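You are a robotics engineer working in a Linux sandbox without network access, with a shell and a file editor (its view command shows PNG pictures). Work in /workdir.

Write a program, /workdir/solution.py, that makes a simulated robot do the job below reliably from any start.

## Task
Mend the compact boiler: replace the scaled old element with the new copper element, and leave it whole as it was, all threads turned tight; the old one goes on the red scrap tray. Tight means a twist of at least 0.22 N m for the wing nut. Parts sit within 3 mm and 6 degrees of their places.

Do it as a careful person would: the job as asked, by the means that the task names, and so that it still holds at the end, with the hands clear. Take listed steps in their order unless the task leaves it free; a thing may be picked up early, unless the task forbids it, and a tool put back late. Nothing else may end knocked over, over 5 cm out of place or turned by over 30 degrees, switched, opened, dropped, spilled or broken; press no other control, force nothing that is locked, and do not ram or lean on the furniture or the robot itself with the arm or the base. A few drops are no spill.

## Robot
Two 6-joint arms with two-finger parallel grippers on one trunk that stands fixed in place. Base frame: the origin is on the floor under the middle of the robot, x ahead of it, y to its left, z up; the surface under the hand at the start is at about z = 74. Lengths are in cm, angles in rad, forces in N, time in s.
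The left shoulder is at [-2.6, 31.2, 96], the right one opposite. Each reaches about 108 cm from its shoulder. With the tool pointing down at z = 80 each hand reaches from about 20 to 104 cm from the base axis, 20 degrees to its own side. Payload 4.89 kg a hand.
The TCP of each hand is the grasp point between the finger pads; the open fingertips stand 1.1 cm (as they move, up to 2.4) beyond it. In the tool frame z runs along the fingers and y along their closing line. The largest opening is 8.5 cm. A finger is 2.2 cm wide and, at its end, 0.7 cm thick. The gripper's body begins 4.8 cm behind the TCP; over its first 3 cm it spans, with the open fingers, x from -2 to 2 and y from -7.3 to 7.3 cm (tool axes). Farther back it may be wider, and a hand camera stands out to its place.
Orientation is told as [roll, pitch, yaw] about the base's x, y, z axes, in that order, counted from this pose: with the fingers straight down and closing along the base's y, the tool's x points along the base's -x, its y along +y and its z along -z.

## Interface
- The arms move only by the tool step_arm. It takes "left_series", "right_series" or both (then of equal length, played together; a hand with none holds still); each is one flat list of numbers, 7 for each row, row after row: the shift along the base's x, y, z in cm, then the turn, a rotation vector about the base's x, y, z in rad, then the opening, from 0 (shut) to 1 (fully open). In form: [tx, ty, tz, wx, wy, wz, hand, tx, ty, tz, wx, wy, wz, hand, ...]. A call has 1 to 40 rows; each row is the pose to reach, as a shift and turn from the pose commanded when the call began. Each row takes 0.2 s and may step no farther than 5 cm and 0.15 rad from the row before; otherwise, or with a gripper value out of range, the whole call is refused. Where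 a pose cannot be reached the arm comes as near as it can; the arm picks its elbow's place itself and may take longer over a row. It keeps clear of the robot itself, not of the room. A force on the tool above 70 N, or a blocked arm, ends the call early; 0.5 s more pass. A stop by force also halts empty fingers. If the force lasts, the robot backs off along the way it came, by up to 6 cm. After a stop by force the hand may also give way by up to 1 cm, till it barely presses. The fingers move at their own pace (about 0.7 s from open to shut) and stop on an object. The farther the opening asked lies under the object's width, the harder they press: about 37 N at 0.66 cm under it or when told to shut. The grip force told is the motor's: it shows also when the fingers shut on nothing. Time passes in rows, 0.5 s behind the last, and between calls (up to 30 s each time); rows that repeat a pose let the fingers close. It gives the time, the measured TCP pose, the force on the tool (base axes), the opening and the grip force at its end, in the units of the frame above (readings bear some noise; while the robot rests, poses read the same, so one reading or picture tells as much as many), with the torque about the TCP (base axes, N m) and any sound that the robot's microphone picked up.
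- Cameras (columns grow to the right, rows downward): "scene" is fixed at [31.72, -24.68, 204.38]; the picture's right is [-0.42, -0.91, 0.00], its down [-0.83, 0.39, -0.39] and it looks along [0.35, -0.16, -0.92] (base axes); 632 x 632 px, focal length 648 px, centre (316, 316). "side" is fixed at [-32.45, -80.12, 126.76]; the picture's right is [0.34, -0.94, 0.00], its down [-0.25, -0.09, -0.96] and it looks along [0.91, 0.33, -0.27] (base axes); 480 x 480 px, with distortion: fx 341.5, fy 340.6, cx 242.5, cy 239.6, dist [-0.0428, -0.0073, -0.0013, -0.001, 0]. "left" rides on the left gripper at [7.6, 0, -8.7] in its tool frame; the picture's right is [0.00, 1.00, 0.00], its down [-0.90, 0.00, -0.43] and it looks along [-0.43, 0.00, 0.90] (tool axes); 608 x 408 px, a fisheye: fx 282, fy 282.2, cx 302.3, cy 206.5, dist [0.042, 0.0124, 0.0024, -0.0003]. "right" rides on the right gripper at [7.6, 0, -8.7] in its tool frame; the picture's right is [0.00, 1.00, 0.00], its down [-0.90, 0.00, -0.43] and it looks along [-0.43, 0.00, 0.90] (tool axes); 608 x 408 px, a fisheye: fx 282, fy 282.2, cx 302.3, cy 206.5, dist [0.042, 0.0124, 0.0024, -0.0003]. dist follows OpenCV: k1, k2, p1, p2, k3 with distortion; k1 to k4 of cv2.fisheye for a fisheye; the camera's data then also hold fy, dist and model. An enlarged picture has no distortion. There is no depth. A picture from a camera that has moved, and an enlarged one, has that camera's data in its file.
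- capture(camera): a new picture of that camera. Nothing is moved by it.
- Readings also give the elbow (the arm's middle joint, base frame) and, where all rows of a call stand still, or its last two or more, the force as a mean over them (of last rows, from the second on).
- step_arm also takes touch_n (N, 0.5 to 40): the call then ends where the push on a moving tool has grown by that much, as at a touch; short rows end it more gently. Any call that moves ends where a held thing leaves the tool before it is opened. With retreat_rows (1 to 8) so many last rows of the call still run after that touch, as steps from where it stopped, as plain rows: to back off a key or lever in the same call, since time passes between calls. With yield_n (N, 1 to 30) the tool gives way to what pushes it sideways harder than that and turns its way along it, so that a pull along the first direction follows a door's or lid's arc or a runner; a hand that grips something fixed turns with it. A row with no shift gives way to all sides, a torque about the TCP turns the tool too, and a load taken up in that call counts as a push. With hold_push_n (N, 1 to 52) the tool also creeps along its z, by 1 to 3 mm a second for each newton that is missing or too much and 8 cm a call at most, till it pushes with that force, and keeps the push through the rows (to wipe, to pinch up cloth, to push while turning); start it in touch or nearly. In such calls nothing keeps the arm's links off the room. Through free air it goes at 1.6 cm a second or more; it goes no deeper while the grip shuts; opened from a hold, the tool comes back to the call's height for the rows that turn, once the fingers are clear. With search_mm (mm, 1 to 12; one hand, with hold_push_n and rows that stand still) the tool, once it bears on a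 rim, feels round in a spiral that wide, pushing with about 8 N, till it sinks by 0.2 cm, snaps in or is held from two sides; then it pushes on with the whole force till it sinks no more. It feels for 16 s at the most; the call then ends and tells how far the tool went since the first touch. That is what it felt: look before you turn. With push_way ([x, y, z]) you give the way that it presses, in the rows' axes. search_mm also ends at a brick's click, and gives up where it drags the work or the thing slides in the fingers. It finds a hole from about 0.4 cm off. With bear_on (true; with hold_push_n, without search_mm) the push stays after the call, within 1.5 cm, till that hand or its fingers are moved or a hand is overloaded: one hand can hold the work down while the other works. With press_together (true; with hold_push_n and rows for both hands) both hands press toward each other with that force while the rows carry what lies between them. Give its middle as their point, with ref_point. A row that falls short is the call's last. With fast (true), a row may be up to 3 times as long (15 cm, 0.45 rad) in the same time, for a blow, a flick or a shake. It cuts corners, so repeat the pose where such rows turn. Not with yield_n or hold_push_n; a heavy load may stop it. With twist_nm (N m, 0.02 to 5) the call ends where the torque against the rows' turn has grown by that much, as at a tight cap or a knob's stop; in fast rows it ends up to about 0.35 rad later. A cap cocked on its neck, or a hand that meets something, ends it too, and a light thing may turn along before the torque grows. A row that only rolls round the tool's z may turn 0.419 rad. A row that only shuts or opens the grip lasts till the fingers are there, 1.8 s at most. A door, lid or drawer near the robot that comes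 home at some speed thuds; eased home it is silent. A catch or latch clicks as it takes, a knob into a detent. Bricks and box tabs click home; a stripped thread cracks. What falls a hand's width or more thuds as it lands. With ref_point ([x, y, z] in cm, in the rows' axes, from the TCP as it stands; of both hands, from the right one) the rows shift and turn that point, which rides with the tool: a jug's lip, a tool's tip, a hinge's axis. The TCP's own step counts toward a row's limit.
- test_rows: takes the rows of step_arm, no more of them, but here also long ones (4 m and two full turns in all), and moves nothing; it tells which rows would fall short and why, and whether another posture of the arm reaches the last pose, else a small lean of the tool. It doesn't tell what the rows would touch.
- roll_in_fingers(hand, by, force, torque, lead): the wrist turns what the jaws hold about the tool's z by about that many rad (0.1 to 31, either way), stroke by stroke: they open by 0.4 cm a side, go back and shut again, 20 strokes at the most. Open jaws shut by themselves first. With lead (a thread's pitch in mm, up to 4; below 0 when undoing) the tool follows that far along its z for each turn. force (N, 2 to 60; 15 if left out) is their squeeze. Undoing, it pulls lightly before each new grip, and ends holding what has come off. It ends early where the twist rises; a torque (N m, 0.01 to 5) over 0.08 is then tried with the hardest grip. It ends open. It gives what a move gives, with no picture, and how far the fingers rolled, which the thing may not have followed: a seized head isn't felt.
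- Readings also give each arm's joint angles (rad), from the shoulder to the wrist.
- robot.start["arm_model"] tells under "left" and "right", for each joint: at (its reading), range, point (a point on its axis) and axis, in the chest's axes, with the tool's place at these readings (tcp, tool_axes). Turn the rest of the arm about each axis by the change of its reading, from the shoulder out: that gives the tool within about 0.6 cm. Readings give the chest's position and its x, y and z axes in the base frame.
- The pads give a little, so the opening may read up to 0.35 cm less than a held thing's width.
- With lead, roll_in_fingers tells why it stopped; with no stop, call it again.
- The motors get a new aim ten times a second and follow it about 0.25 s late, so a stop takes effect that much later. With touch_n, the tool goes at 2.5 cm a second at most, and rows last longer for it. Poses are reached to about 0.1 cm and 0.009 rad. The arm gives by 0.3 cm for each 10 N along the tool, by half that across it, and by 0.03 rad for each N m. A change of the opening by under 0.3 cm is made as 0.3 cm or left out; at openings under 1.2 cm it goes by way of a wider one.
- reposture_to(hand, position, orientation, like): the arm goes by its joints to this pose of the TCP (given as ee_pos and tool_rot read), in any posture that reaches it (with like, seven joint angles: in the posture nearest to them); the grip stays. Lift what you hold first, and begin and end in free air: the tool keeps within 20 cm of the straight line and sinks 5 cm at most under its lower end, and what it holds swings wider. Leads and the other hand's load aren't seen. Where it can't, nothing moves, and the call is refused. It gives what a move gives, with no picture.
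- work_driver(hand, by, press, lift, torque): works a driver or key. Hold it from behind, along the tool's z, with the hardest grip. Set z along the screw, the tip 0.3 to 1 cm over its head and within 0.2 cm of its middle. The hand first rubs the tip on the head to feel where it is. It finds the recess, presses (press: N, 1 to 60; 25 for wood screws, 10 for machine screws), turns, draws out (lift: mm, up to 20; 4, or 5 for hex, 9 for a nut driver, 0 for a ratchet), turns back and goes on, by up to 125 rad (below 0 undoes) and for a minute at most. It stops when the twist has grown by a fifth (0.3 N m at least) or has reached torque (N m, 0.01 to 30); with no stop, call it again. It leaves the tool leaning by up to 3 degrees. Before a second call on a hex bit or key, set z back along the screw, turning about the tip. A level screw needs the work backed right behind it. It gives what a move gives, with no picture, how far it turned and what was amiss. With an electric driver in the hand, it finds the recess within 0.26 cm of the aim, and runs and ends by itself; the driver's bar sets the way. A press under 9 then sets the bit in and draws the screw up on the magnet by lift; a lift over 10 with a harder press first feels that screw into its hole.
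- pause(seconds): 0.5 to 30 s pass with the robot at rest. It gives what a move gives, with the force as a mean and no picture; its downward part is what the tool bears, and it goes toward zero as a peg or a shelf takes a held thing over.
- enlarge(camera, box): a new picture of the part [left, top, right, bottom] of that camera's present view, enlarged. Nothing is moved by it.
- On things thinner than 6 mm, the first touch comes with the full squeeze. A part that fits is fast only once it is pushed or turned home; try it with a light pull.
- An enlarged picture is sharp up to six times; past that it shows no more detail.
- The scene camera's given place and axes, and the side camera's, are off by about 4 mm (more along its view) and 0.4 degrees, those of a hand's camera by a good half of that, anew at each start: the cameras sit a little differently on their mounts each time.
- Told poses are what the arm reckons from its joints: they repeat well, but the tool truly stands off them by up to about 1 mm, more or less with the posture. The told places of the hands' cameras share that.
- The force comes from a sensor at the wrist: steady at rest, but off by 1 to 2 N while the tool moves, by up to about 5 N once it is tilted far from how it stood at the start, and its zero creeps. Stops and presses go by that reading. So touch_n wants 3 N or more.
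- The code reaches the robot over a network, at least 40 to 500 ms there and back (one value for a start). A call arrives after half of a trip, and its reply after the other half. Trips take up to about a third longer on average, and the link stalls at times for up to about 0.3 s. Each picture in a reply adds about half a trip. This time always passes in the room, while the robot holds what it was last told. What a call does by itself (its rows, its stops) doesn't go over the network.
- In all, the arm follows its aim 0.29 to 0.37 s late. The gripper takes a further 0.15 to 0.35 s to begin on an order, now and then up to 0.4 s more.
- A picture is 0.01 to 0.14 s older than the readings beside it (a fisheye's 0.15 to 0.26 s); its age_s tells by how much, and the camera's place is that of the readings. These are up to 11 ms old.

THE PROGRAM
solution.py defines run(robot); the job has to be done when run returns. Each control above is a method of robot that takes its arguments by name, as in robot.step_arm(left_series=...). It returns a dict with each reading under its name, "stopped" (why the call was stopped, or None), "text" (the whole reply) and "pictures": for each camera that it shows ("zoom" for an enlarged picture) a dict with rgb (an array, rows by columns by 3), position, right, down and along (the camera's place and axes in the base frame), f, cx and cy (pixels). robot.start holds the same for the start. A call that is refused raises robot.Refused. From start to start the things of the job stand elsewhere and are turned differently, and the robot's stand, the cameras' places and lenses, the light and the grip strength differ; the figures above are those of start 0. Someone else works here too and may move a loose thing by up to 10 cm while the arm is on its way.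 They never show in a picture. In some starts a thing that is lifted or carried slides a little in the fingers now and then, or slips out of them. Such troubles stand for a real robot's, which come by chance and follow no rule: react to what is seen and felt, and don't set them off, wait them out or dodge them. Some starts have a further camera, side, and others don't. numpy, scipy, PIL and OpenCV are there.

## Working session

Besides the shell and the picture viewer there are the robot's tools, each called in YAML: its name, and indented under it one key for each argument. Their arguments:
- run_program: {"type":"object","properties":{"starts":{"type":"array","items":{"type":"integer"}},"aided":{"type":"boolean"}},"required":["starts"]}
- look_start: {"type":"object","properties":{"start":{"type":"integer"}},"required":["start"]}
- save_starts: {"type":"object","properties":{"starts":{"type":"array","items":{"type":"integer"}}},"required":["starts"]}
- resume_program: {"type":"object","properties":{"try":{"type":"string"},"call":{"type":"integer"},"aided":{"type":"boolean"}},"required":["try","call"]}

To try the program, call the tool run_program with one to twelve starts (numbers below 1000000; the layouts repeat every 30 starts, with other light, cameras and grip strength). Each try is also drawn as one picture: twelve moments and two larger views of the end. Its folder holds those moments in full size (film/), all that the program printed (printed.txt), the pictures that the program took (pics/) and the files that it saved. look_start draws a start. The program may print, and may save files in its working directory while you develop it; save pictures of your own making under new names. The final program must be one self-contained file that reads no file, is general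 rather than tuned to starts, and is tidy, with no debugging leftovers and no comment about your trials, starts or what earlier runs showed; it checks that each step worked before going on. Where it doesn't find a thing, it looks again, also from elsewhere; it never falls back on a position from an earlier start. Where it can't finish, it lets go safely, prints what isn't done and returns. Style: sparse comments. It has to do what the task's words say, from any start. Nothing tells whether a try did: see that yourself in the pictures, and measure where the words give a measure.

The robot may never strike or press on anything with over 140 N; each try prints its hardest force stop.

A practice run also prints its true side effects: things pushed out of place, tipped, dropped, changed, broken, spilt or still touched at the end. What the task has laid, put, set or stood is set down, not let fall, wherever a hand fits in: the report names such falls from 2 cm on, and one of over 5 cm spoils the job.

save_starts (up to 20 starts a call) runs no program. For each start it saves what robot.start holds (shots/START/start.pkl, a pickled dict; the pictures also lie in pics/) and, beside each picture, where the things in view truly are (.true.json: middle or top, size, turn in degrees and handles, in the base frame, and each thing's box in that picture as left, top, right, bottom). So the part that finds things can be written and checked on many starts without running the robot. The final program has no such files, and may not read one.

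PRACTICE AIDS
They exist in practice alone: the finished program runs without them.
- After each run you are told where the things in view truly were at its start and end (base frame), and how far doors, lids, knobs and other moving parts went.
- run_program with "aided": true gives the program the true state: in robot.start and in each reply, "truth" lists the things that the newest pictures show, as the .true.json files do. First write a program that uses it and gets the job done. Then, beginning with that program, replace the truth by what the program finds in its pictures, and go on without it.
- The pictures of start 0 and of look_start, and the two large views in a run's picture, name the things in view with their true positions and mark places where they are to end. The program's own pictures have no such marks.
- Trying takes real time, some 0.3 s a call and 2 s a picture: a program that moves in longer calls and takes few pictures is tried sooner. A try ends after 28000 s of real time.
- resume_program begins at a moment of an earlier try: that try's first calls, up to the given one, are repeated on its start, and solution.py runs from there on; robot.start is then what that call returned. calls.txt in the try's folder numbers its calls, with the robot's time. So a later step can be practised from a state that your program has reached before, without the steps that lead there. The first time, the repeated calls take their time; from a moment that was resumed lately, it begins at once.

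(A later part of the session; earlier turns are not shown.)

View /tmp/a.png

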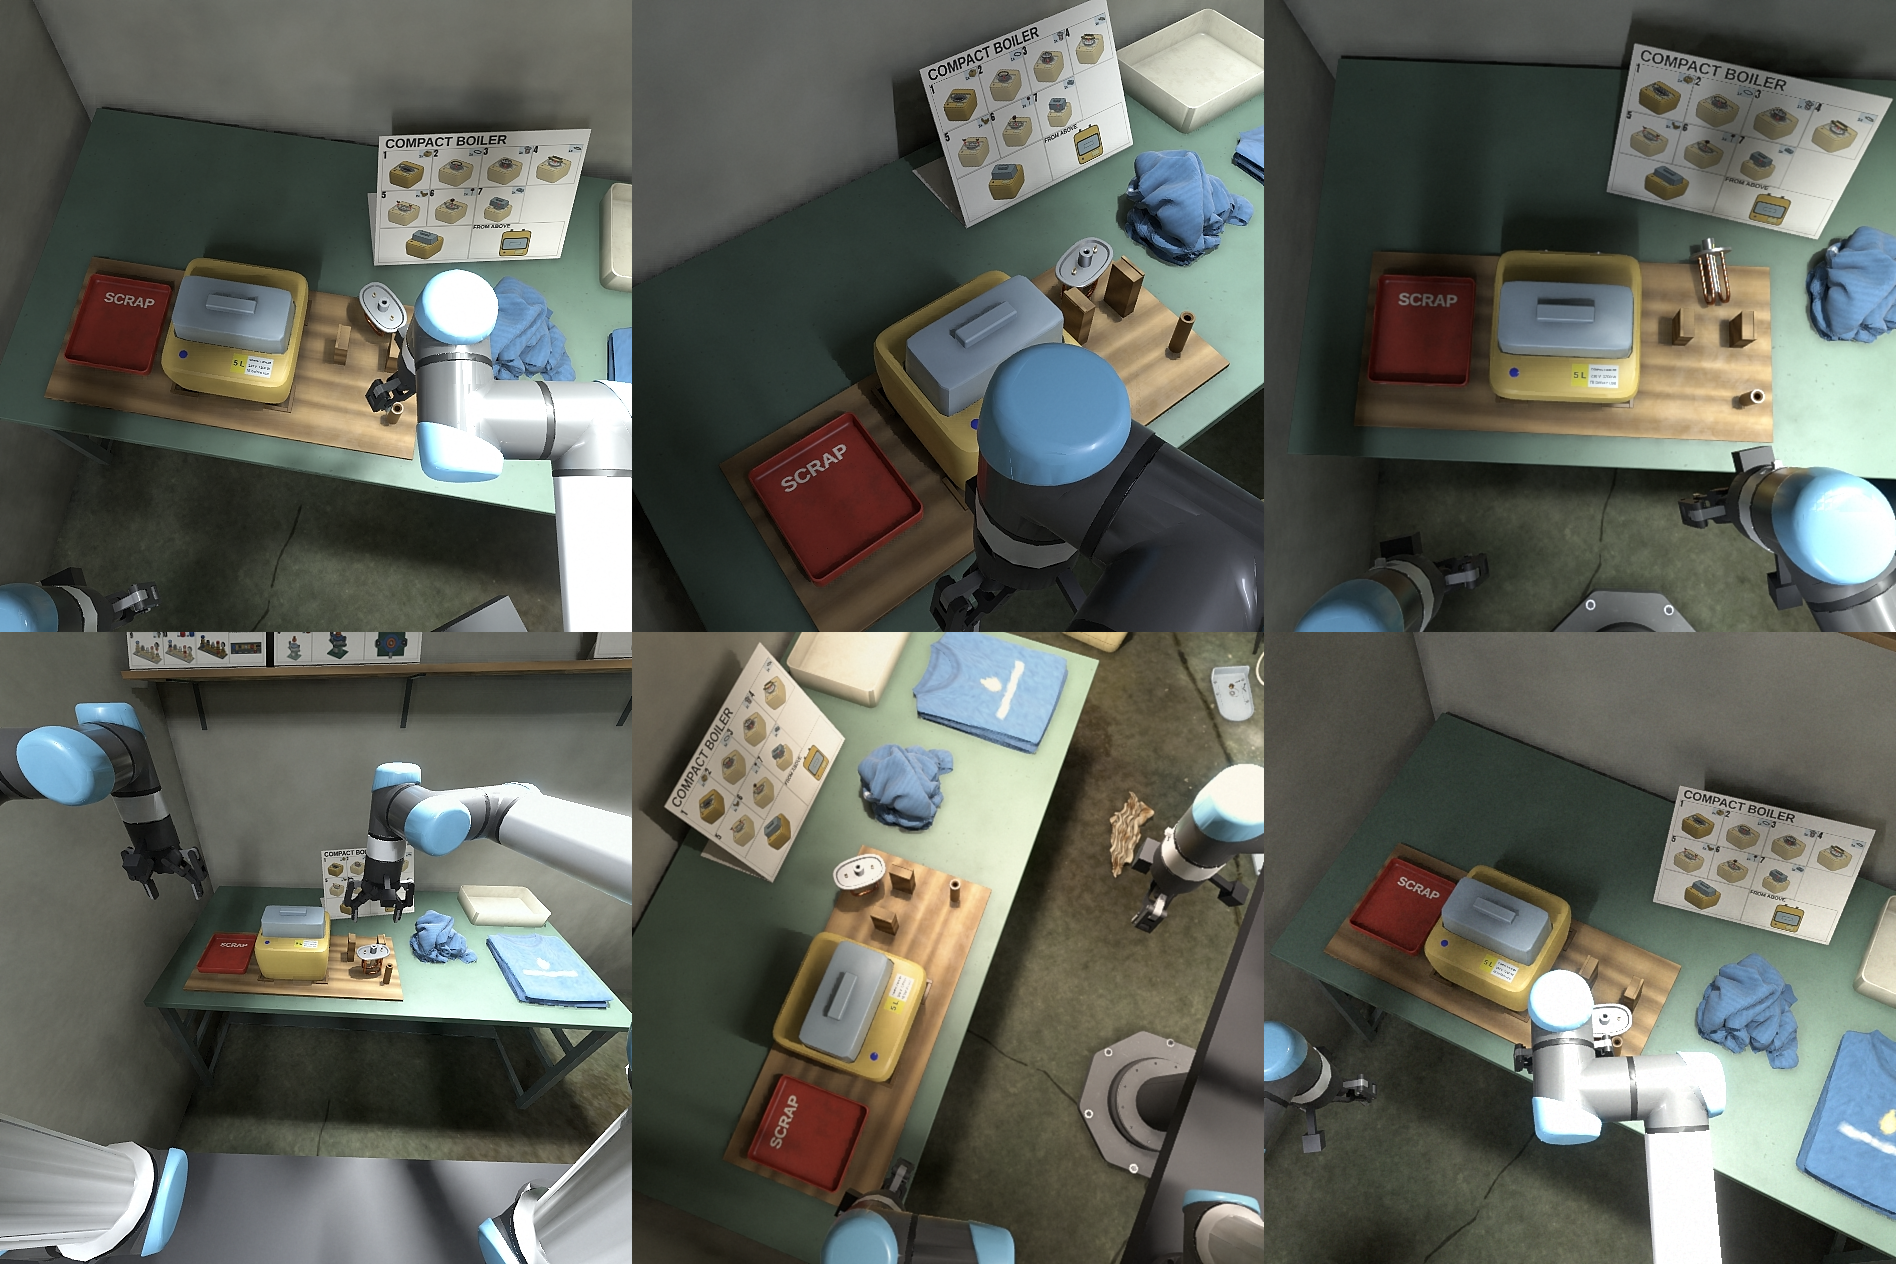

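```bash
cd /workdir; python3 - <<'E'
import pickle, numpy as np, cv2
for run in ['004','005','007','009','010']:
    S=pickle.load(open(f'runs/{run}_start8/shots.pkl','rb'))
    print(run,[ (i,s['tag']) for i,s in enumerate(S)])
    ims=[]
    for i,s in enumerate(S):
        im=s['pic']['rgb'].copy(); im=cv2.resize(im,(480,int(480*im.shape[0]/im.shape[1])))
        c=np.zeros((480,480,3),np.uint8); c[:min(480,im.shape[0])]=im[:480]
        cv2.putText(c,f"{i} {s['tag']}",(5,20),0,0.7,(255,0,255),2); ims.append(c)
    while len(ims)%4: ims.append(np.zeros((480,480,3),np.uint8))
    W=np.vstack([np.hstack(ims[k:k+4]) for k in range(0,len(ims),4)])
    cv2.imwrite(f'/tmp/m{run}.png',W[...,::-1])
E
```

```text
004 [(0, 'all'), (1, 'nutL'), (2, 'thermo'), (3, 'all'), (4, 'nutL'), (5, 'thermo'), (6, 'all'), (7, 'all'), (8, 'all'), (9, 'all'), (10, 'nutL'), (11, 'thermo')]
005 [(0, 'rack'), (1, 'rack'), (2, 'rack'), (3, 'atnut'), (4, 'atnut'), (5, 'atnut')]
007 [(0, 'thermo_hand'), (1, 'tube'), (2, 'thermo_tube'), (3, 'nothermo'), (4, 'nut_hand')]
009 [(0, 'nuts'), (1, 'nuts'), (2, 'frame'), (3, 'frame'), (4, 'frame_hand'), (5, 'framepark'), (6, 'old'), (7, 'old'), (8, 'old'), (9, 'old'), (10, 'el_hand'), (11, 'el_hand')]
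010 [(0, 'oldstand'), (1, 'oldstand'), (2, 'oldstand'), (3, 'new'), (4, 'new'), (5, 'new'), (6, 'empty'), (7, 'empty'), (8, 'empty'), (9, 'empty'), (10, 'cover'), (11, 'cover'), (12, 'cover')]
```

View /tmp/m009.png

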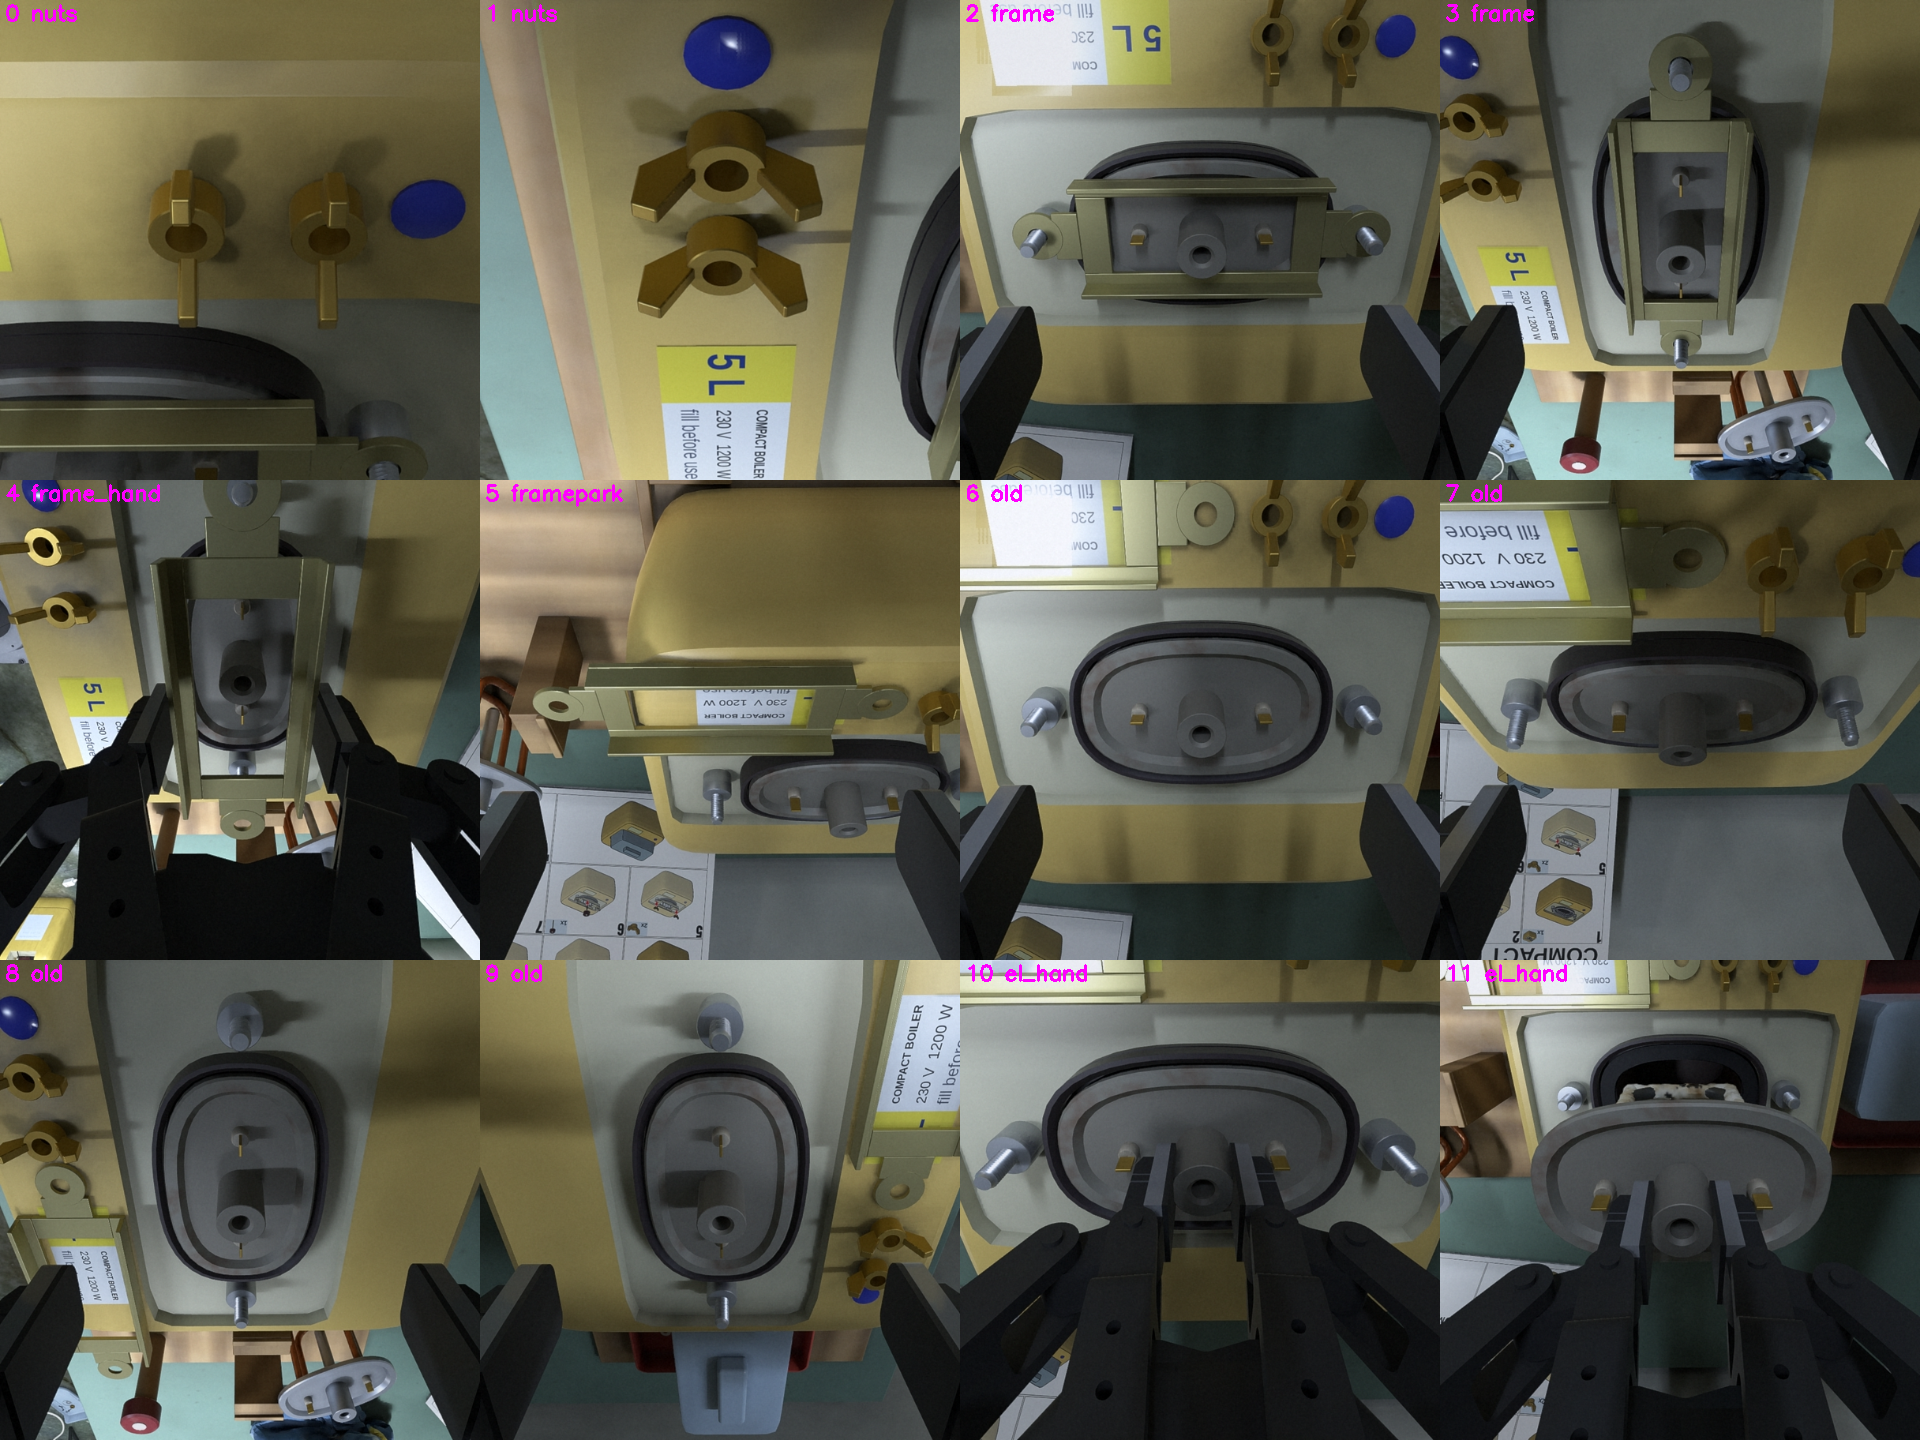

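View /tmp/m010.png

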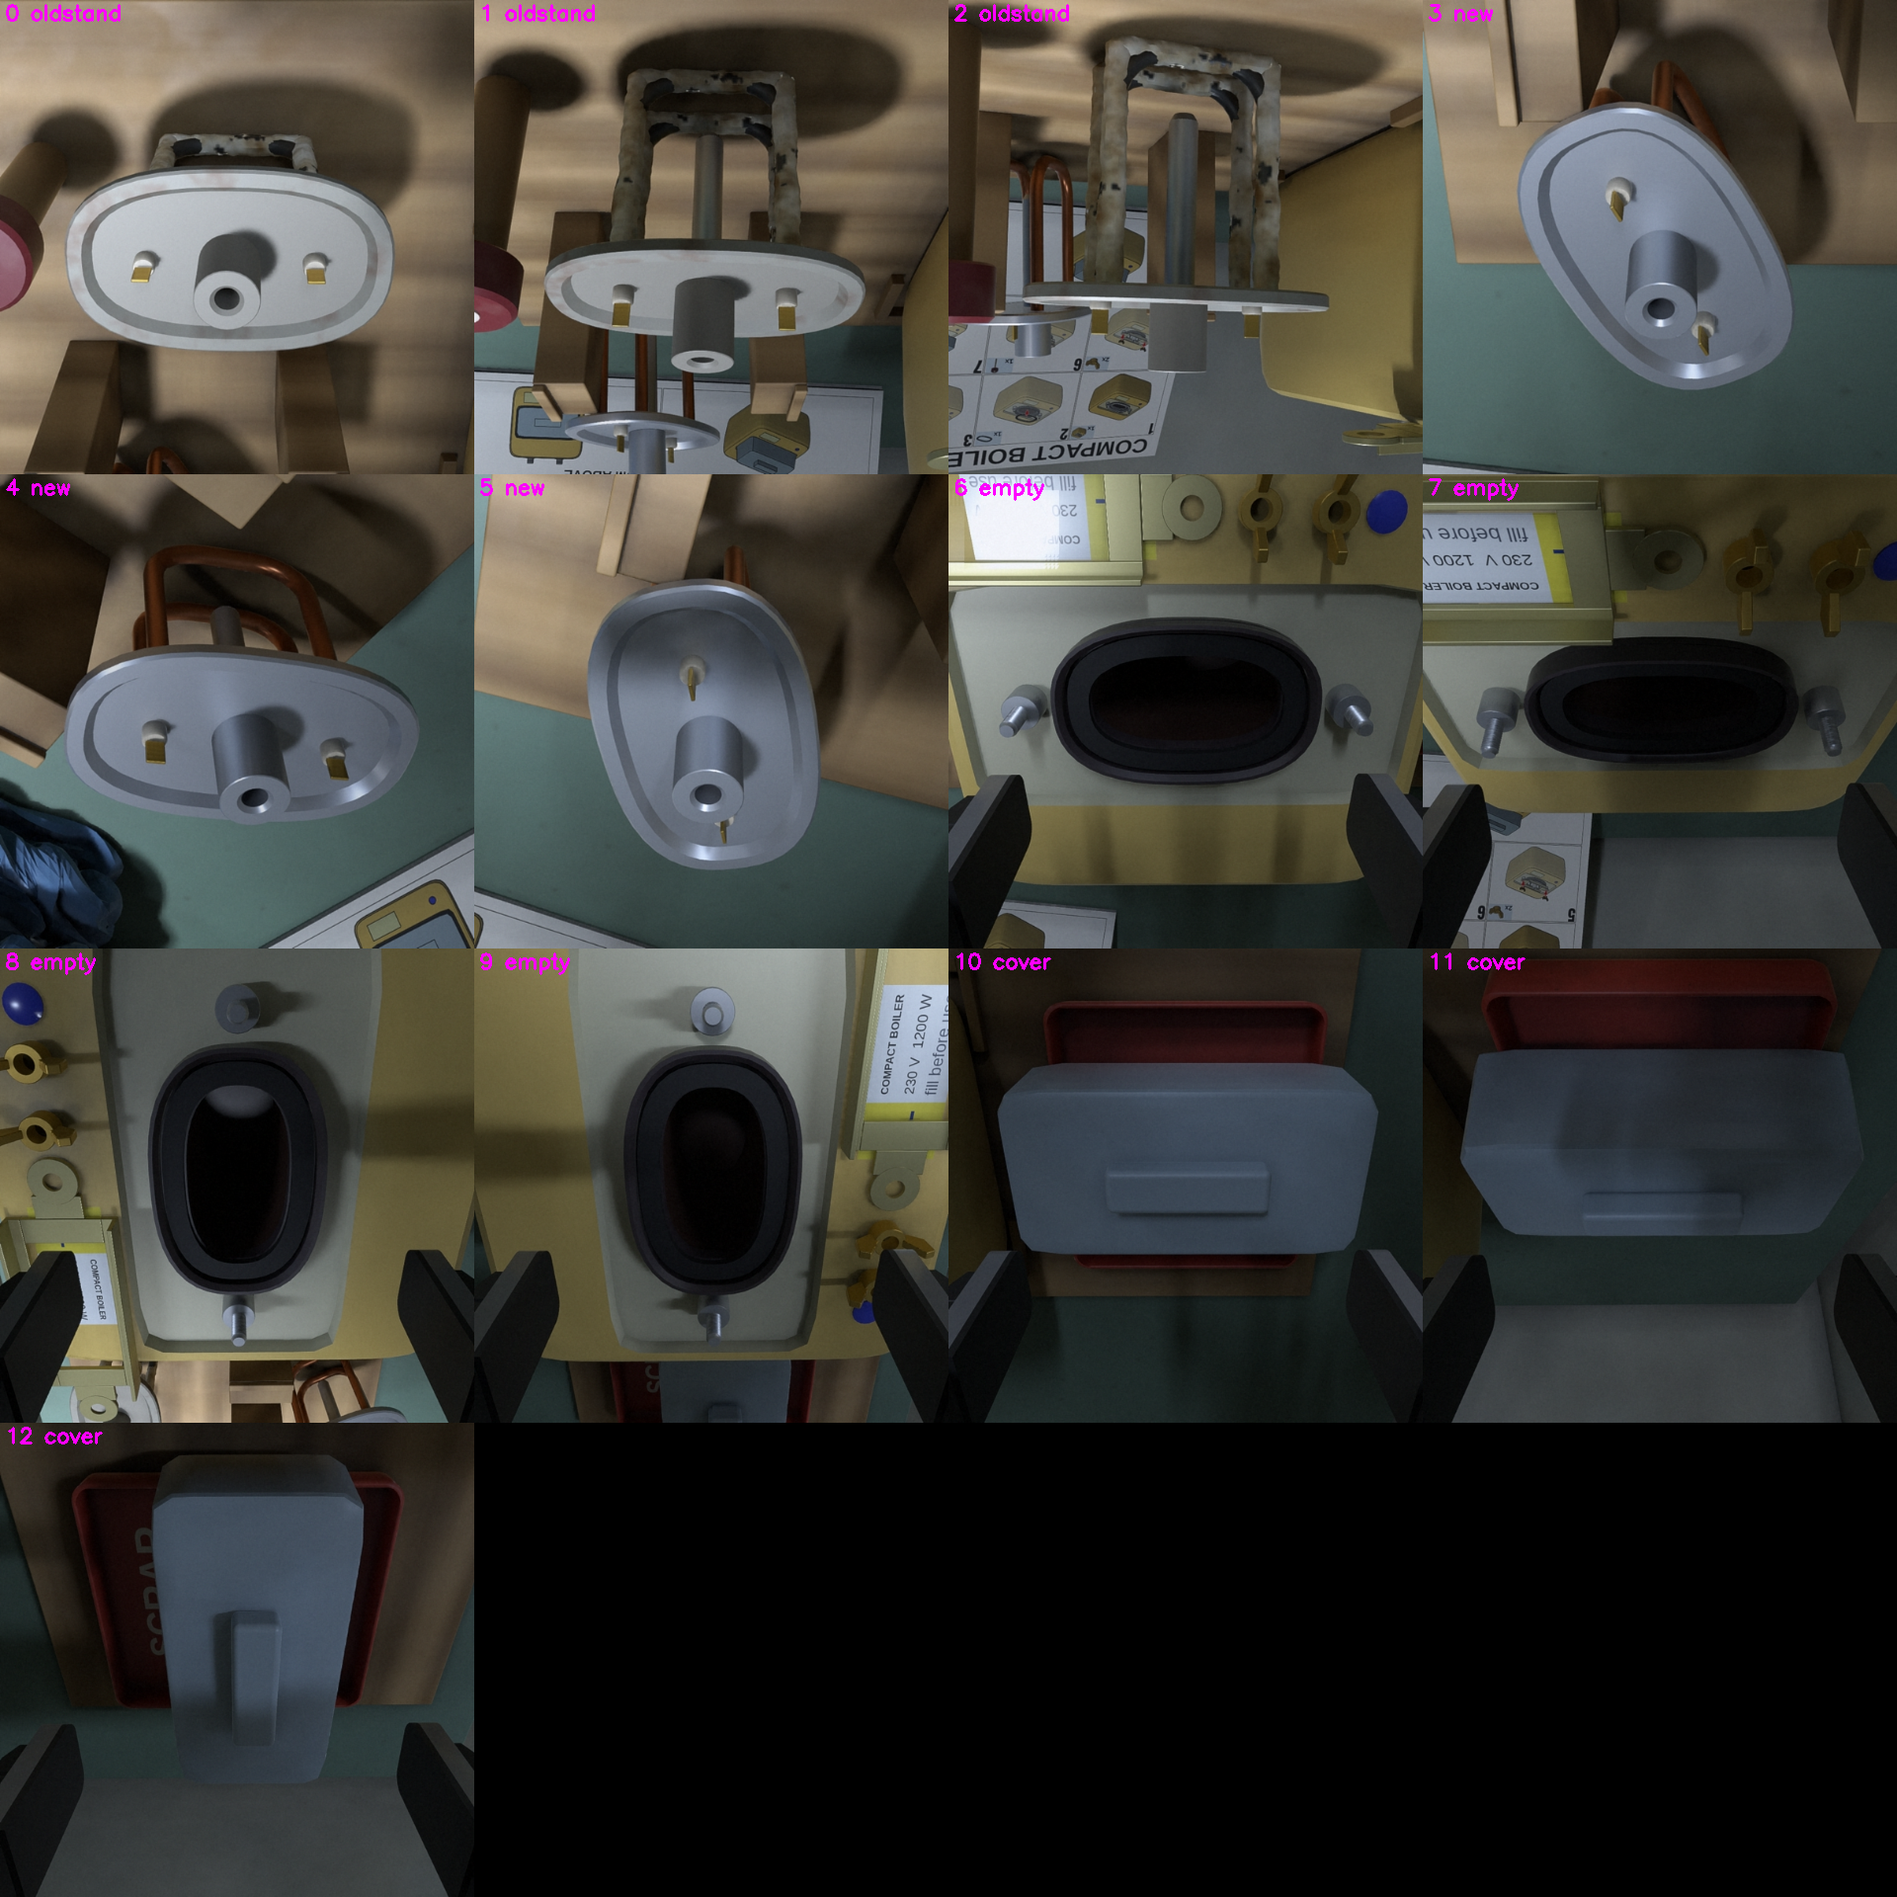

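View /tmp/m004.png

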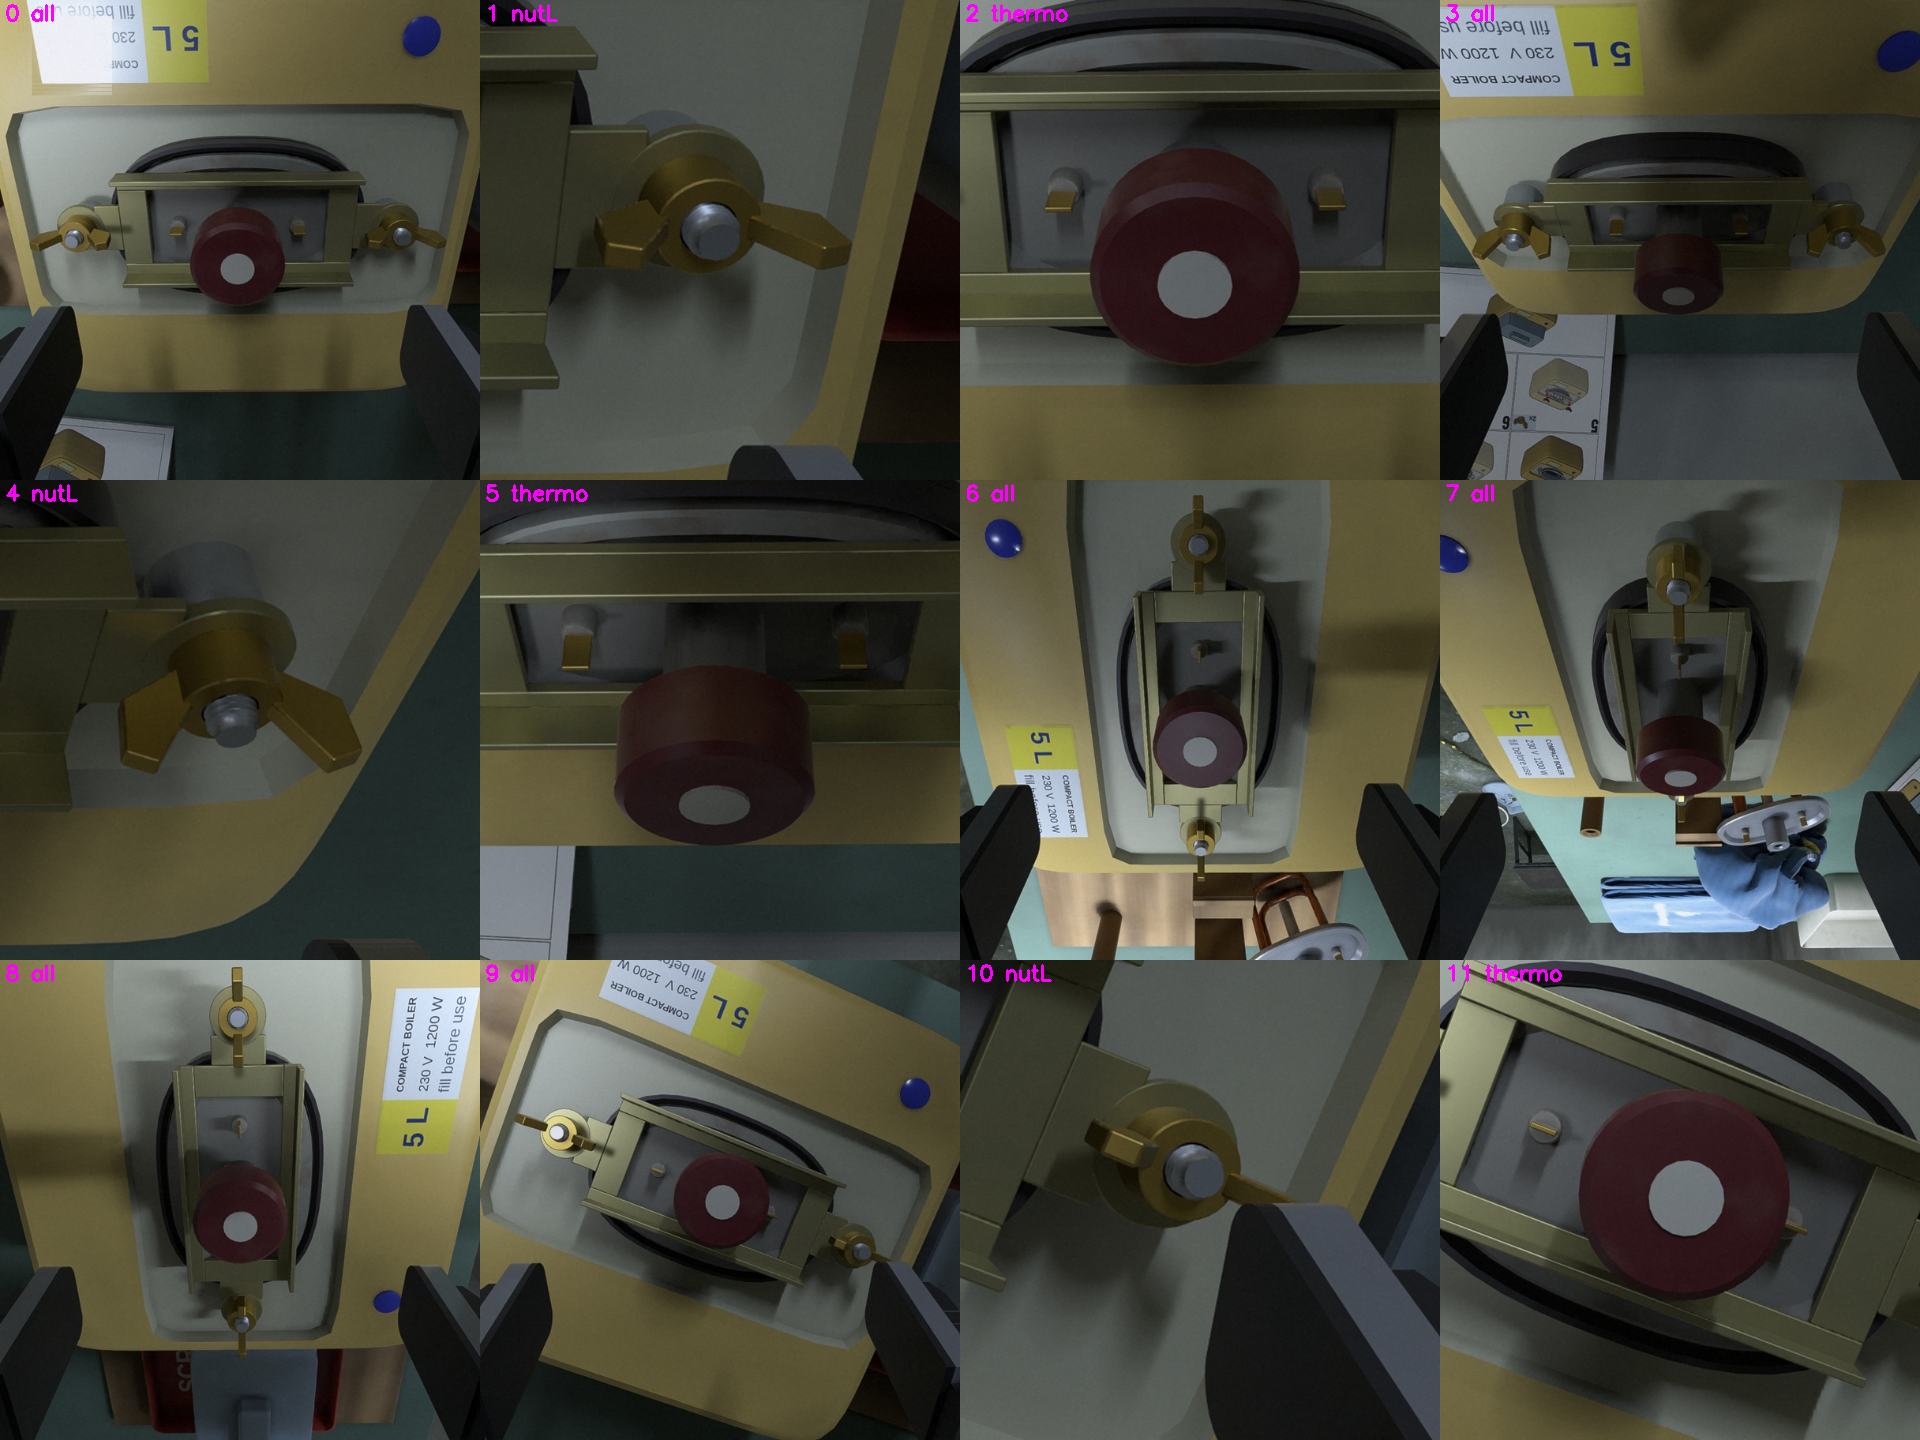

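```bash
cd /workdir; python3 - <<'E'
import pickle, numpy as np, json, math
np.set_printoptions(precision=2,suppress=True,linewidth=160)
s=pickle.load(open('shots/8/start.pkl','rb'))
print([k for k in s]); print(json.dumps(s['arm_model'],default=lambda x:np.array(x).tolist())[:2500])
for i in range(15):
    s=pickle.load(open(f'shots/{i}/start.pkl','rb'))
    tt=[]
    import glob
    for f in glob.glob(f'shots/{i}/pics/*.true.json'): tt+=json.load(open(f))['things']
    c=[x for x in tt if x['name']=='service cover'][0]; a=math.radians(c['yaw']+90)
    B=np.array([[math.cos(a),-math.sin(a)],[math.sin(a),math.cos(a)]])
    loc=lambda p:B.T@(np.array(p[:2])-c['centre'][:2])
    e=[x for x in tt if x['name']=='new copper element'][0]
    print(i,c['centre'],c['yaw']+90,'L',loc([6,42]).round(0),'R',loc([6,-42]).round(0),'el',loc(e['centre']).round(1),e['centre'][2],e['tilt'],'hands',s['left_ee_pos'],s['right_ee_pos'],s['chest position'],{k:(np.round(p['position']).tolist(),p.get('model'),round(p['f'])) for k,p in s['pictures'].items() if k in('scene','side')})
print({k:v for k,v in s['pictures']['left'].items() if k!='rgb'})
E
```

```text
['stopped', 'text', 't', 'left_ee_pos', 'left_tool_rot', 'left_ft_force', 'left_ft_torque', 'left_opening', 'left_grasp_force', 'left_joint angles', 'left_elbow', 'right_ee_pos', 'right_tool_rot', 'right_ft_force', 'right_ft_torque', 'right_opening', 'right_grasp_force', 'right_joint angles', 'right_elbow', 'chest position', 'chest axes', 'pictures', 'arm_model']
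{"left": {"at": [-0.31992, 0.10926, 0.00017, 1.542, 1.65213, 1.56992, -0.32132], "range": [[-2.96706, 2.96706], [-1.65806, 1.95477], [0.0, 0.0], [0.03491, 2.86234], [-1.15192, 4.76475], [-2.96706, 2.96706], [-3.05433, 3.05433]], "point": [[6.0, 42.0, 0.0], [10.34, 28.9, 0.0], [10.34, 28.9, 0.0], [10.62, 42.79, 42.25], [47.71, 55.08, 39.09], [51.71, 43.02, 39.09], [61.21, 46.16, 29.1]], "axis": [[0.0, 0.0, -1.0], [-0.3144, 0.9493, 0.0], [0.0, 0.0, 0.0], [-0.3144, 0.9493, 0.0], [0.3144, -0.9493, 0.0], [0.9493, 0.3144, 0.0008], [-0.0011, 0.0006, 1.0]], "slides": [false, false, false, false, false, false, false], "tcp": [61.22, 46.15, 14.9], "tool_axes": [[-1.0, 0.0015, -0.0011], [0.0015, 1.0, -0.0006], [0.0011, -0.0006, -1.0]]}, "right": {"at": [0.52325, 0.14835, 0.0, 1.40813, 1.55701, 1.57045, 0.5229], "range": [[-2.96706, 2.96706], [-1.65806, 1.95477], [0.0, 0.0], [0.03491, 2.86234], [-1.15192, 4.76475], [-2.96706, 2.96706], [-3.05433, 3.05433]], "point": [[6.0, -42.0, 0.0], [-0.9, -30.05, 0.0], [-0.9, -30.05, 0.0], [11.09, -38.26, 42.03], [45.04, -18.67, 42.59], [38.7, -7.67, 42.59], [47.36, -2.67, 32.6]], "axis": [[0.0, 0.0, 1.0], [-0.4997, 0.8662, 0.0], [0.0, 0.0, 0.0], [-0.4997, 0.8662, 0.0], [0.4997, -0.8662, 0.0], [-0.8662, -0.4997, -0.0005], [0.0002, 0.0005, -1.0]], "slides": [false, false, false, false, false, false, false], "tcp": [47.36, -2.66, 18.39], "tool_axes": [[-1.0, -0.0003, -0.0002], [-0.0003, 1.0, 0.0005], [0.0002, 0.0005, -1.0]]}}
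0 [80.9, -31.1, 93.6] -35.0 L [-103.   17.] R [-55. -52.] el [  9.9 -27.4] 81.2 1 hands [38.8, -1.43, 121.03] [48.6, -47.85, 118.84] [0.02, 0.0, 95.99] {'scene': ([32.0, -25.0, 204.0], None, 648), 'side': ([-32.0, -80.0, 127.0], 'radial', 342)}
1 [87.7, 20.6, 93.6] 3.0 L [-80.  26.] R [-85. -58.] el [  7.4 -26.8] 81.2 1 hands [52.02, 43.44, 118.61] [46.9, -7.13, 115.64] [-0.01, 0.01, 95.99] {'scene': ([38.0, 59.0, 182.0], None, 781), 'side': ([30.0, -80.0, 126.0], 'radial', 437)}
2 [82.7, -0.9, 93.6] -13.0 L [-84.  25.] R [-65. -57.] el [ 12.5 -26.5] 79.2 80 hands [52.08, 20.84, 113.74] [53.86, -15.67, 117.93] [0.0, -0.02, 95.99] {'scene': ([62.0, 1.0, 193.0], None, 642), 'side': ([-3.0, -48.0, 121.0], 'radial', 396)}
3 [82.4, -11.9, 93.6] -12.0 L [-86.  37.] R [-68. -45.] el [  9.1 -28.1] 81.2 1 hands [46.2, 10.67, 119.41] [63.95, -43.84, 111.64] [-0.0, 0.0, 96.0] {'scene': ([46.0, -27.0, 204.0], None, 595), 'side': ([18.0, 43.0, 213.0], 'radial', 613)}
4 [80.8, 11.0, 93.6] -2.0 L [-76.  28.] R [-73. -56.] el [ -5.3 -27.8] 81.2 1 hands [51.07, 31.06, 121.36] [54.89, -11.39, 113.1] [0.01, -0.02, 96.0] {'scene': ([-0.0, 0.0, 151.0], None, 288), 'side': ([61.0, 19.0, 196.0], 'radial', 480)}
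5 [84.9, 17.5, 93.6] -2.0 L [-80.  22.] R [-77. -62.] el [ 10.2 -29.8] 81.2 1 hands [51.01, 38.03, 121.27] [46.27, -10.18, 118.13] [-0.01, 0.0, 96.0] {'scene': ([67.0, 18.0, 198.0], None, 686), 'side': ([22.0, -63.0, 135.0], 'radial', 394)}
6 [81.6, 23.2, 93.6] 9.0 L [-72.  30.] R [-85. -53.] el [  6.4 -27.6] 81.4 8 hands [43.6, 42.99, 112.55] [46.96, -6.47, 117.57] [0.0, -0.0, 95.99] {'scene': ([57.0, 3.0, 197.0], None, 530), 'side': ([41.0, -74.0, 125.0], 'radial', 432)}
7 [86.6, 20.3, 93.6] 5.0 L [-78.  29.] R [-86. -55.] el [ 10.4 -27.9] 81.2 1 hands [62.54, 46.32, 111.38] [46.07, -11.16, 120.47] [0.0, 0.0, 96.01] {'scene': ([60.0, 30.0, 202.0], None, 579), 'side': ([36.0, -84.0, 130.0], 'radial', 407)}
8 [80.0, 25.2, 93.6] 2.0 L [-73.  19.] R [-76. -65.] el [  9.1 -28. ] 81.3 6 hands [61.21, 46.17, 110.9] [47.38, -2.65, 114.38] [0.0, 0.01, 95.99] {'scene': ([43.0, 17.0, 190.0], None, 709)}
9 [84.0, -22.5, 93.6] -31.0 L [-100.   15.] R [-57. -57.] el [ 11.  -27.2] 81.2 1 hands [38.65, 3.39, 121.6] [51.11, -32.85, 120.62] [0.01, 0.01, 96.01] {'scene': ([39.0, 1.0, 199.0], None, 784), 'side': ([-25.0, -61.0, 132.0], 'radial', 439)}
10 [81.6, -6.5, 93.6] -15.0 L [-86.  27.] R [-64. -54.] el [ -5.1 -26.9] 81.2 1 hands [50.7, 23.89, 119.3] [49.4, -26.53, 116.72] [-0.0, 0.0, 95.99] {'scene': ([51.0, -13.0, 202.0], None, 631), 'side': ([44.0, 47.0, 177.0], 'radial', 583)}
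11 [88.4, 15.8, 93.6] -9.0 L [-85.  13.] R [-72. -70.] el [  6.3 -26.4] 81.2 1 hands [59.47, 35.34, 112.55] [54.14, -14.53, 113.16] [-0.0, 0.01, 95.99] {'scene': ([47.0, 55.0, 183.0], None, 743)}
12 [81.2, 11.4, 93.6] 3.0 L [-73.  34.] R [-78. -49.] el [ 11.4 -29.1] 81.2 1 hands [62.57, 37.06, 113.75] [53.78, -15.87, 111.65] [-0.01, -0.0, 96.0] {'scene': ([62.0, 4.0, 196.0], None, 644), 'side': ([7.0, -97.0, 141.0], 'radial', 511)}
13 [87.7, -20.0, 93.6] -32.0 L [-102.    9.] R [-58. -62.] el [ -7.6 -28.7] 81.2 1 hands [47.0, 5.85, 114.4] [46.93, -30.75, 121.75] [-0.02, 0.0, 96.0] {'scene': ([16.0, -29.0, 233.0], None, 748), 'side': ([56.0, 14.0, 201.0], 'radial', 581)}
14 [84.8, 20.1, 93.6] -6.0 L [-81.  14.] R [-72. -70.] el [ -6.1 -28. ] 81.2 1 hands [52.15, 34.79, 120.17] [46.74, -8.23, 117.48] [0.03, 0.01, 96.0] {'scene': ([39.0, 59.0, 182.0], None, 777)}
{'position': array([ 44.52,  34.81, 128.92]), 'right': array([0., 1., 0.]), 'down': array([ 0.9 , -0.  ,  0.43]), 'along': array([ 0.43,  0.  , -0.9 ]), 'f': 282.0, 'cx': 302.3, 'cy': 206.5, 'fy': 282.2, 'dist': array([ 0.04,  0.01,  0.  , -0.  ]), 'model': 'fisheye', 'age_s': 0.231}
```

```bash
cd /workdir; cut -c1-220 runs/007_start8/printed.txt | head -60; cut -c1-200 runs/007_start8/calls.txt | sed -n 10,40p
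```

```text
   settle [-0.01  0.   -0.03] [0.005 0.005 0.005]
   settle [ 0.    0.01 -0.03] [-0.002 -0.003  0.   ]
   settle [ 0.   -0.01 -0.02] [-0.002 -0.002  0.   ]
knob t=39.7 p=[79.98 25.08 95.62] rot=[-0.002, -0.007, 0.04] f=[-0.2 -5.5  0. ] tq=[ 0.08 -0.15  0.01] w=3.99 g=46.6
pull t=41.0 p=[79.98 25.08 95.62] rot=[-0.002, -0.007, 0.04] f=[ 0.5 -3.4 -3.9] tq=[ 0.04 -0.14  0.  ] w=3.99 g=46.8
[([80.0, 25.2, 90.2], -88.0, 0)]
pull t=42.4 p=[79.98 25.08 95.62] rot=[-0.002, -0.007, 0.04] f=[ 0.8 -3.5 -7.8] tq=[ 0.02 -0.19  0.  ] w=3.99 g=46.7
[([80.0, 25.2, 90.2], -88.0, 0)]
pull t=43.8 p=[79.98 25.08 95.62] rot=[-0.002, -0.005, 0.04] f=[  1.7  -3.6 -13.3] tq=[ 0.02 -0.27  0.  ] w=3.99 g=46.4
[([80.0, 25.2, 90.2], -88.0, 0)]
pull t=45.1 p=[79.98 25.09 95.62] rot=[-0.003, -0.005, 0.038] f=[  2.3  -3.6 -17.5] tq=[-0.02 -0.28 -0.04] w=3.99 g=46.7
[([80.0, 25.2, 90.2], -88.0, 0)]
out t=48.0 p=[ 79.96  25.18 104.94] rot=[0.0, -0.007, 0.04] f=[-1.  -0.3 -1.3] tq=[ 0.06 -0.13  0.01] w=3.99 g=47.3
     ['heard: pop']
[([80.0, 25.3, 99.6], -87.0, 0)]
   settle [ 0.071 -0.071  0.04 ] [ 0.001  0.006 -0.002]
   settle [-0.089  0.039  0.04 ] [ 0.004 -0.004 -0.002]
   settle [ 0.041  0.049 -0.07 ] [ 0.002 -0.004 -0.002]
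in tube t=61.5 p=[71.   -8.35 85.96] rot=[0.005, -0.005, 0.042] f=[-0.7 -0.1  0.7] tq=[ 0.   -0.12  0.01] w=3.99 g=46.8
     ["stopped in row 20 (left hand): the force on the tool changed by as much as was asked; the commanded pose now lies on the row's line, as far along as the tool got"]
[([71.1, -8.2, 80.6], -87.0, 0)]
[([71.1, -8.2, 80.6], -87.0, 0)]
   settle [ 0.037 -0.006  0.03 ] [ 0.002 -0.004  0.001]
   settle [-0.013 -0.016 -0.02 ] [-0.     0.006  0.002]
   settle [-0.003 -0.026 -0.04 ] [ 0.002 -0.004  0.001]
   settle [-0.013  0.064  0.03 ] [ 0.002 -0.004  0.001]
at nut t=82.6 p=[79.71 32.97 93.95] rot=[0.005, 0.008, -1.532] f=[-0.3 -0.4  0. ] tq=[ 0.05 -0.03  0.  ] w=4.35 g=0.0
0 z=94.01 t=88.2 p=[79.71 32.74 94.02] rot=[0.005, 0.011, 1.614] f=[ 0.1 -5.6 -4.1] tq=[-0.13 -0.23 -0.04] w=1.47 g=47.2
     [([79.7, 33.0, 92.2], 93.0, 0), ([80.4, 17.4, 92.2], -88.0, 0)]
1 z=94.08 t=95.6 p=[79.69 32.81 94.12] rot=[0.004, 0.011, 1.614] f=[ 0.7 -5.1 -4.6] tq=[-0.06 -0.17 -0.03] w=1.47 g=47.3
     [([79.7, 33.0, 92.3], -87.0, 0), ([80.4, 17.4, 92.2], -88.0, 0)]
2 z=94.14 t=103.0 p=[79.69 32.77 94.16] rot=[0.007, 0.013, 1.617] f=[ 2.4 -5.5 -3.8] tq=[-0.02 -0.13 -0.03] w=1.47 g=47.1
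     [([79.7, 33.0, 92.3], 93.0, 0), ([80.4, 17.4, 92.2], -88.0, 0)]
3 z=94.20 t=110.2 p=[79.7  32.83 94.28] rot=[0.005, 0.01, 1.616] f=[ 1.4 -5.  -3.9] tq=[-0.19 -0.22 -0.04] w=1.47 g=46.5
     [([79.7, 33.0, 92.4], -87.0, 0), ([80.4, 17.4, 92.2], -88.0, 0)]
4 z=94.26 t=117.7 p=[79.71 32.81 94.3 ] rot=[0.005, 0.012, 1.614] f=[ 1.9 -5.8 -3.9] tq=[ 0.02 -0.1  -0.03] w=1.47 g=46.4
     [([79.7, 33.0, 92.5], 94.0, 0), ([80.4, 17.4, 92.2], -88.0, 0)]
5 z=94.33 t=124.9 p=[79.68 32.84 94.35] rot=[0.005, 0.012, 1.616] f=[ 1.8 -5.5 -4.4] tq=[-0.02 -0.16 -0.03] w=1.47 g=47.1
     [([79.7, 33.0, 92.5], -86.0, 0), ([80.4, 17.4, 92.2], -88.0, 0)]
6 z=94.39 t=132.4 p=[79.71 32.77 94.43] rot=[0.007, 0.009, 1.616] f=[-0.3 -4.9 -3.7] tq=[-0.2  -0.16 -0.04] w=1.47 g=47.1
     [([79.7, 33.0, 92.6], 93.0, 0), ([80.4, 17.4, 92.2], -88.0, 0)]
7 z=94.45 t=140.0 p=[79.69 32.85 94.45] rot=[0.007, 0.01, 1.62] f=[ 0.7 -3.  -4. ] tq=[ 0.05 -0.11 -0.02] w=1.47 g=46.8
     [([79.7, 33.0, 92.7], -86.0, 0), ([80.4, 17.4, 92.2], -88.0, 0)]
8 z=94.51 t=147.6 p=[79.71 32.89 94.51] rot=[0.009, 0.01, 1.62] f=[ 1.2 -2.9 -3.9] tq=[ 0.01 -0.01 -0.04] w=1.47 g=46.3
     [([79.7, 33.0, 92.7], 94.0, 0), ([80.4, 17.4, 92.2], -88.0, 0)]
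9 z=94.58 t=154.8 p=[79.71 32.91 94.55] rot=[0.009, 0.009, 1.616] f=[ 1.  -2.9 -4.2] tq=[ 0.   -0.1  -0.02] w=1.47 g=46.9
     [([79.7, 33.0, 92.8], -86.0, 0), ([80.4, 17.4, 92.2], -88.0, 0)]
10 z=94.64 t=162.4 p=[79.72 32.87 94.62] rot=[0.007, 0.01, 1.614] f=[ 0.6 -2.7 -4. ] tq=[-0.02 -0.16 -0.02] w=1.47 g=46.5
     [([79.7, 33.0, 92.8], 93.0, 0), ([80.4, 17.4, 92.2], -88.0, 0)]
11 z=94.70 t=169.8 p=[79.67 32.94 94.91] rot=[0.005, 0.01, 1.613] f=[-1.2 -2.8 -1.8] tq=[-0.04 -0.16  0.  ] w=1.47 g=47.1
     [([79.7, 33.1, 93.1], -87.0, 0), ([80.4, 17.4, 92.2], -88.0, 0)]
lifted t=171.7 p=[79.68 33.   96.94] rot=[0.005, 0.007, 1.609] f=[-0.4 -0.3 -0.9] tq=[ 0.03 -0.04 -0.03] w=1.47 g=46.2
[([79.7, 33.1, 95.2], -87.0, 0), ([80.4, 17.4, 92.2], -88.0, 0)]
10 20.6 s step_arm
11 22.9 s step_arm
12 26.5 s step_arm
13 29.5 s step_arm
14 29.7 s capture
15 31.3 s step_arm
16 32.4 s step_arm
17 33.6 s step_arm
18 34.7 s step_arm
19 36.2 s step_arm
20 38.2 s step_arm
21 39.7 s step_arm
22 41.0 s step_arm
23 42.4 s step_arm
24 43.8 s step_arm
25 45.1 s step_arm
26 48.0 s step_arm
27 48.2 s enlarge
28 51.3 s step_arm
29 53.0 s step_arm
30 54.1 s step_arm
31 55.3 s step_arm
32 56.4 s step_arm
33 56.6 s enlarge
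34 61.5 s step_arm
35 63.1 s step_arm
36 65.0 s step_arm
37 66.7 s step_arm
38 66.9 s enlarge
39 69.2 s step_arm
40 71.5 s step_arm
```

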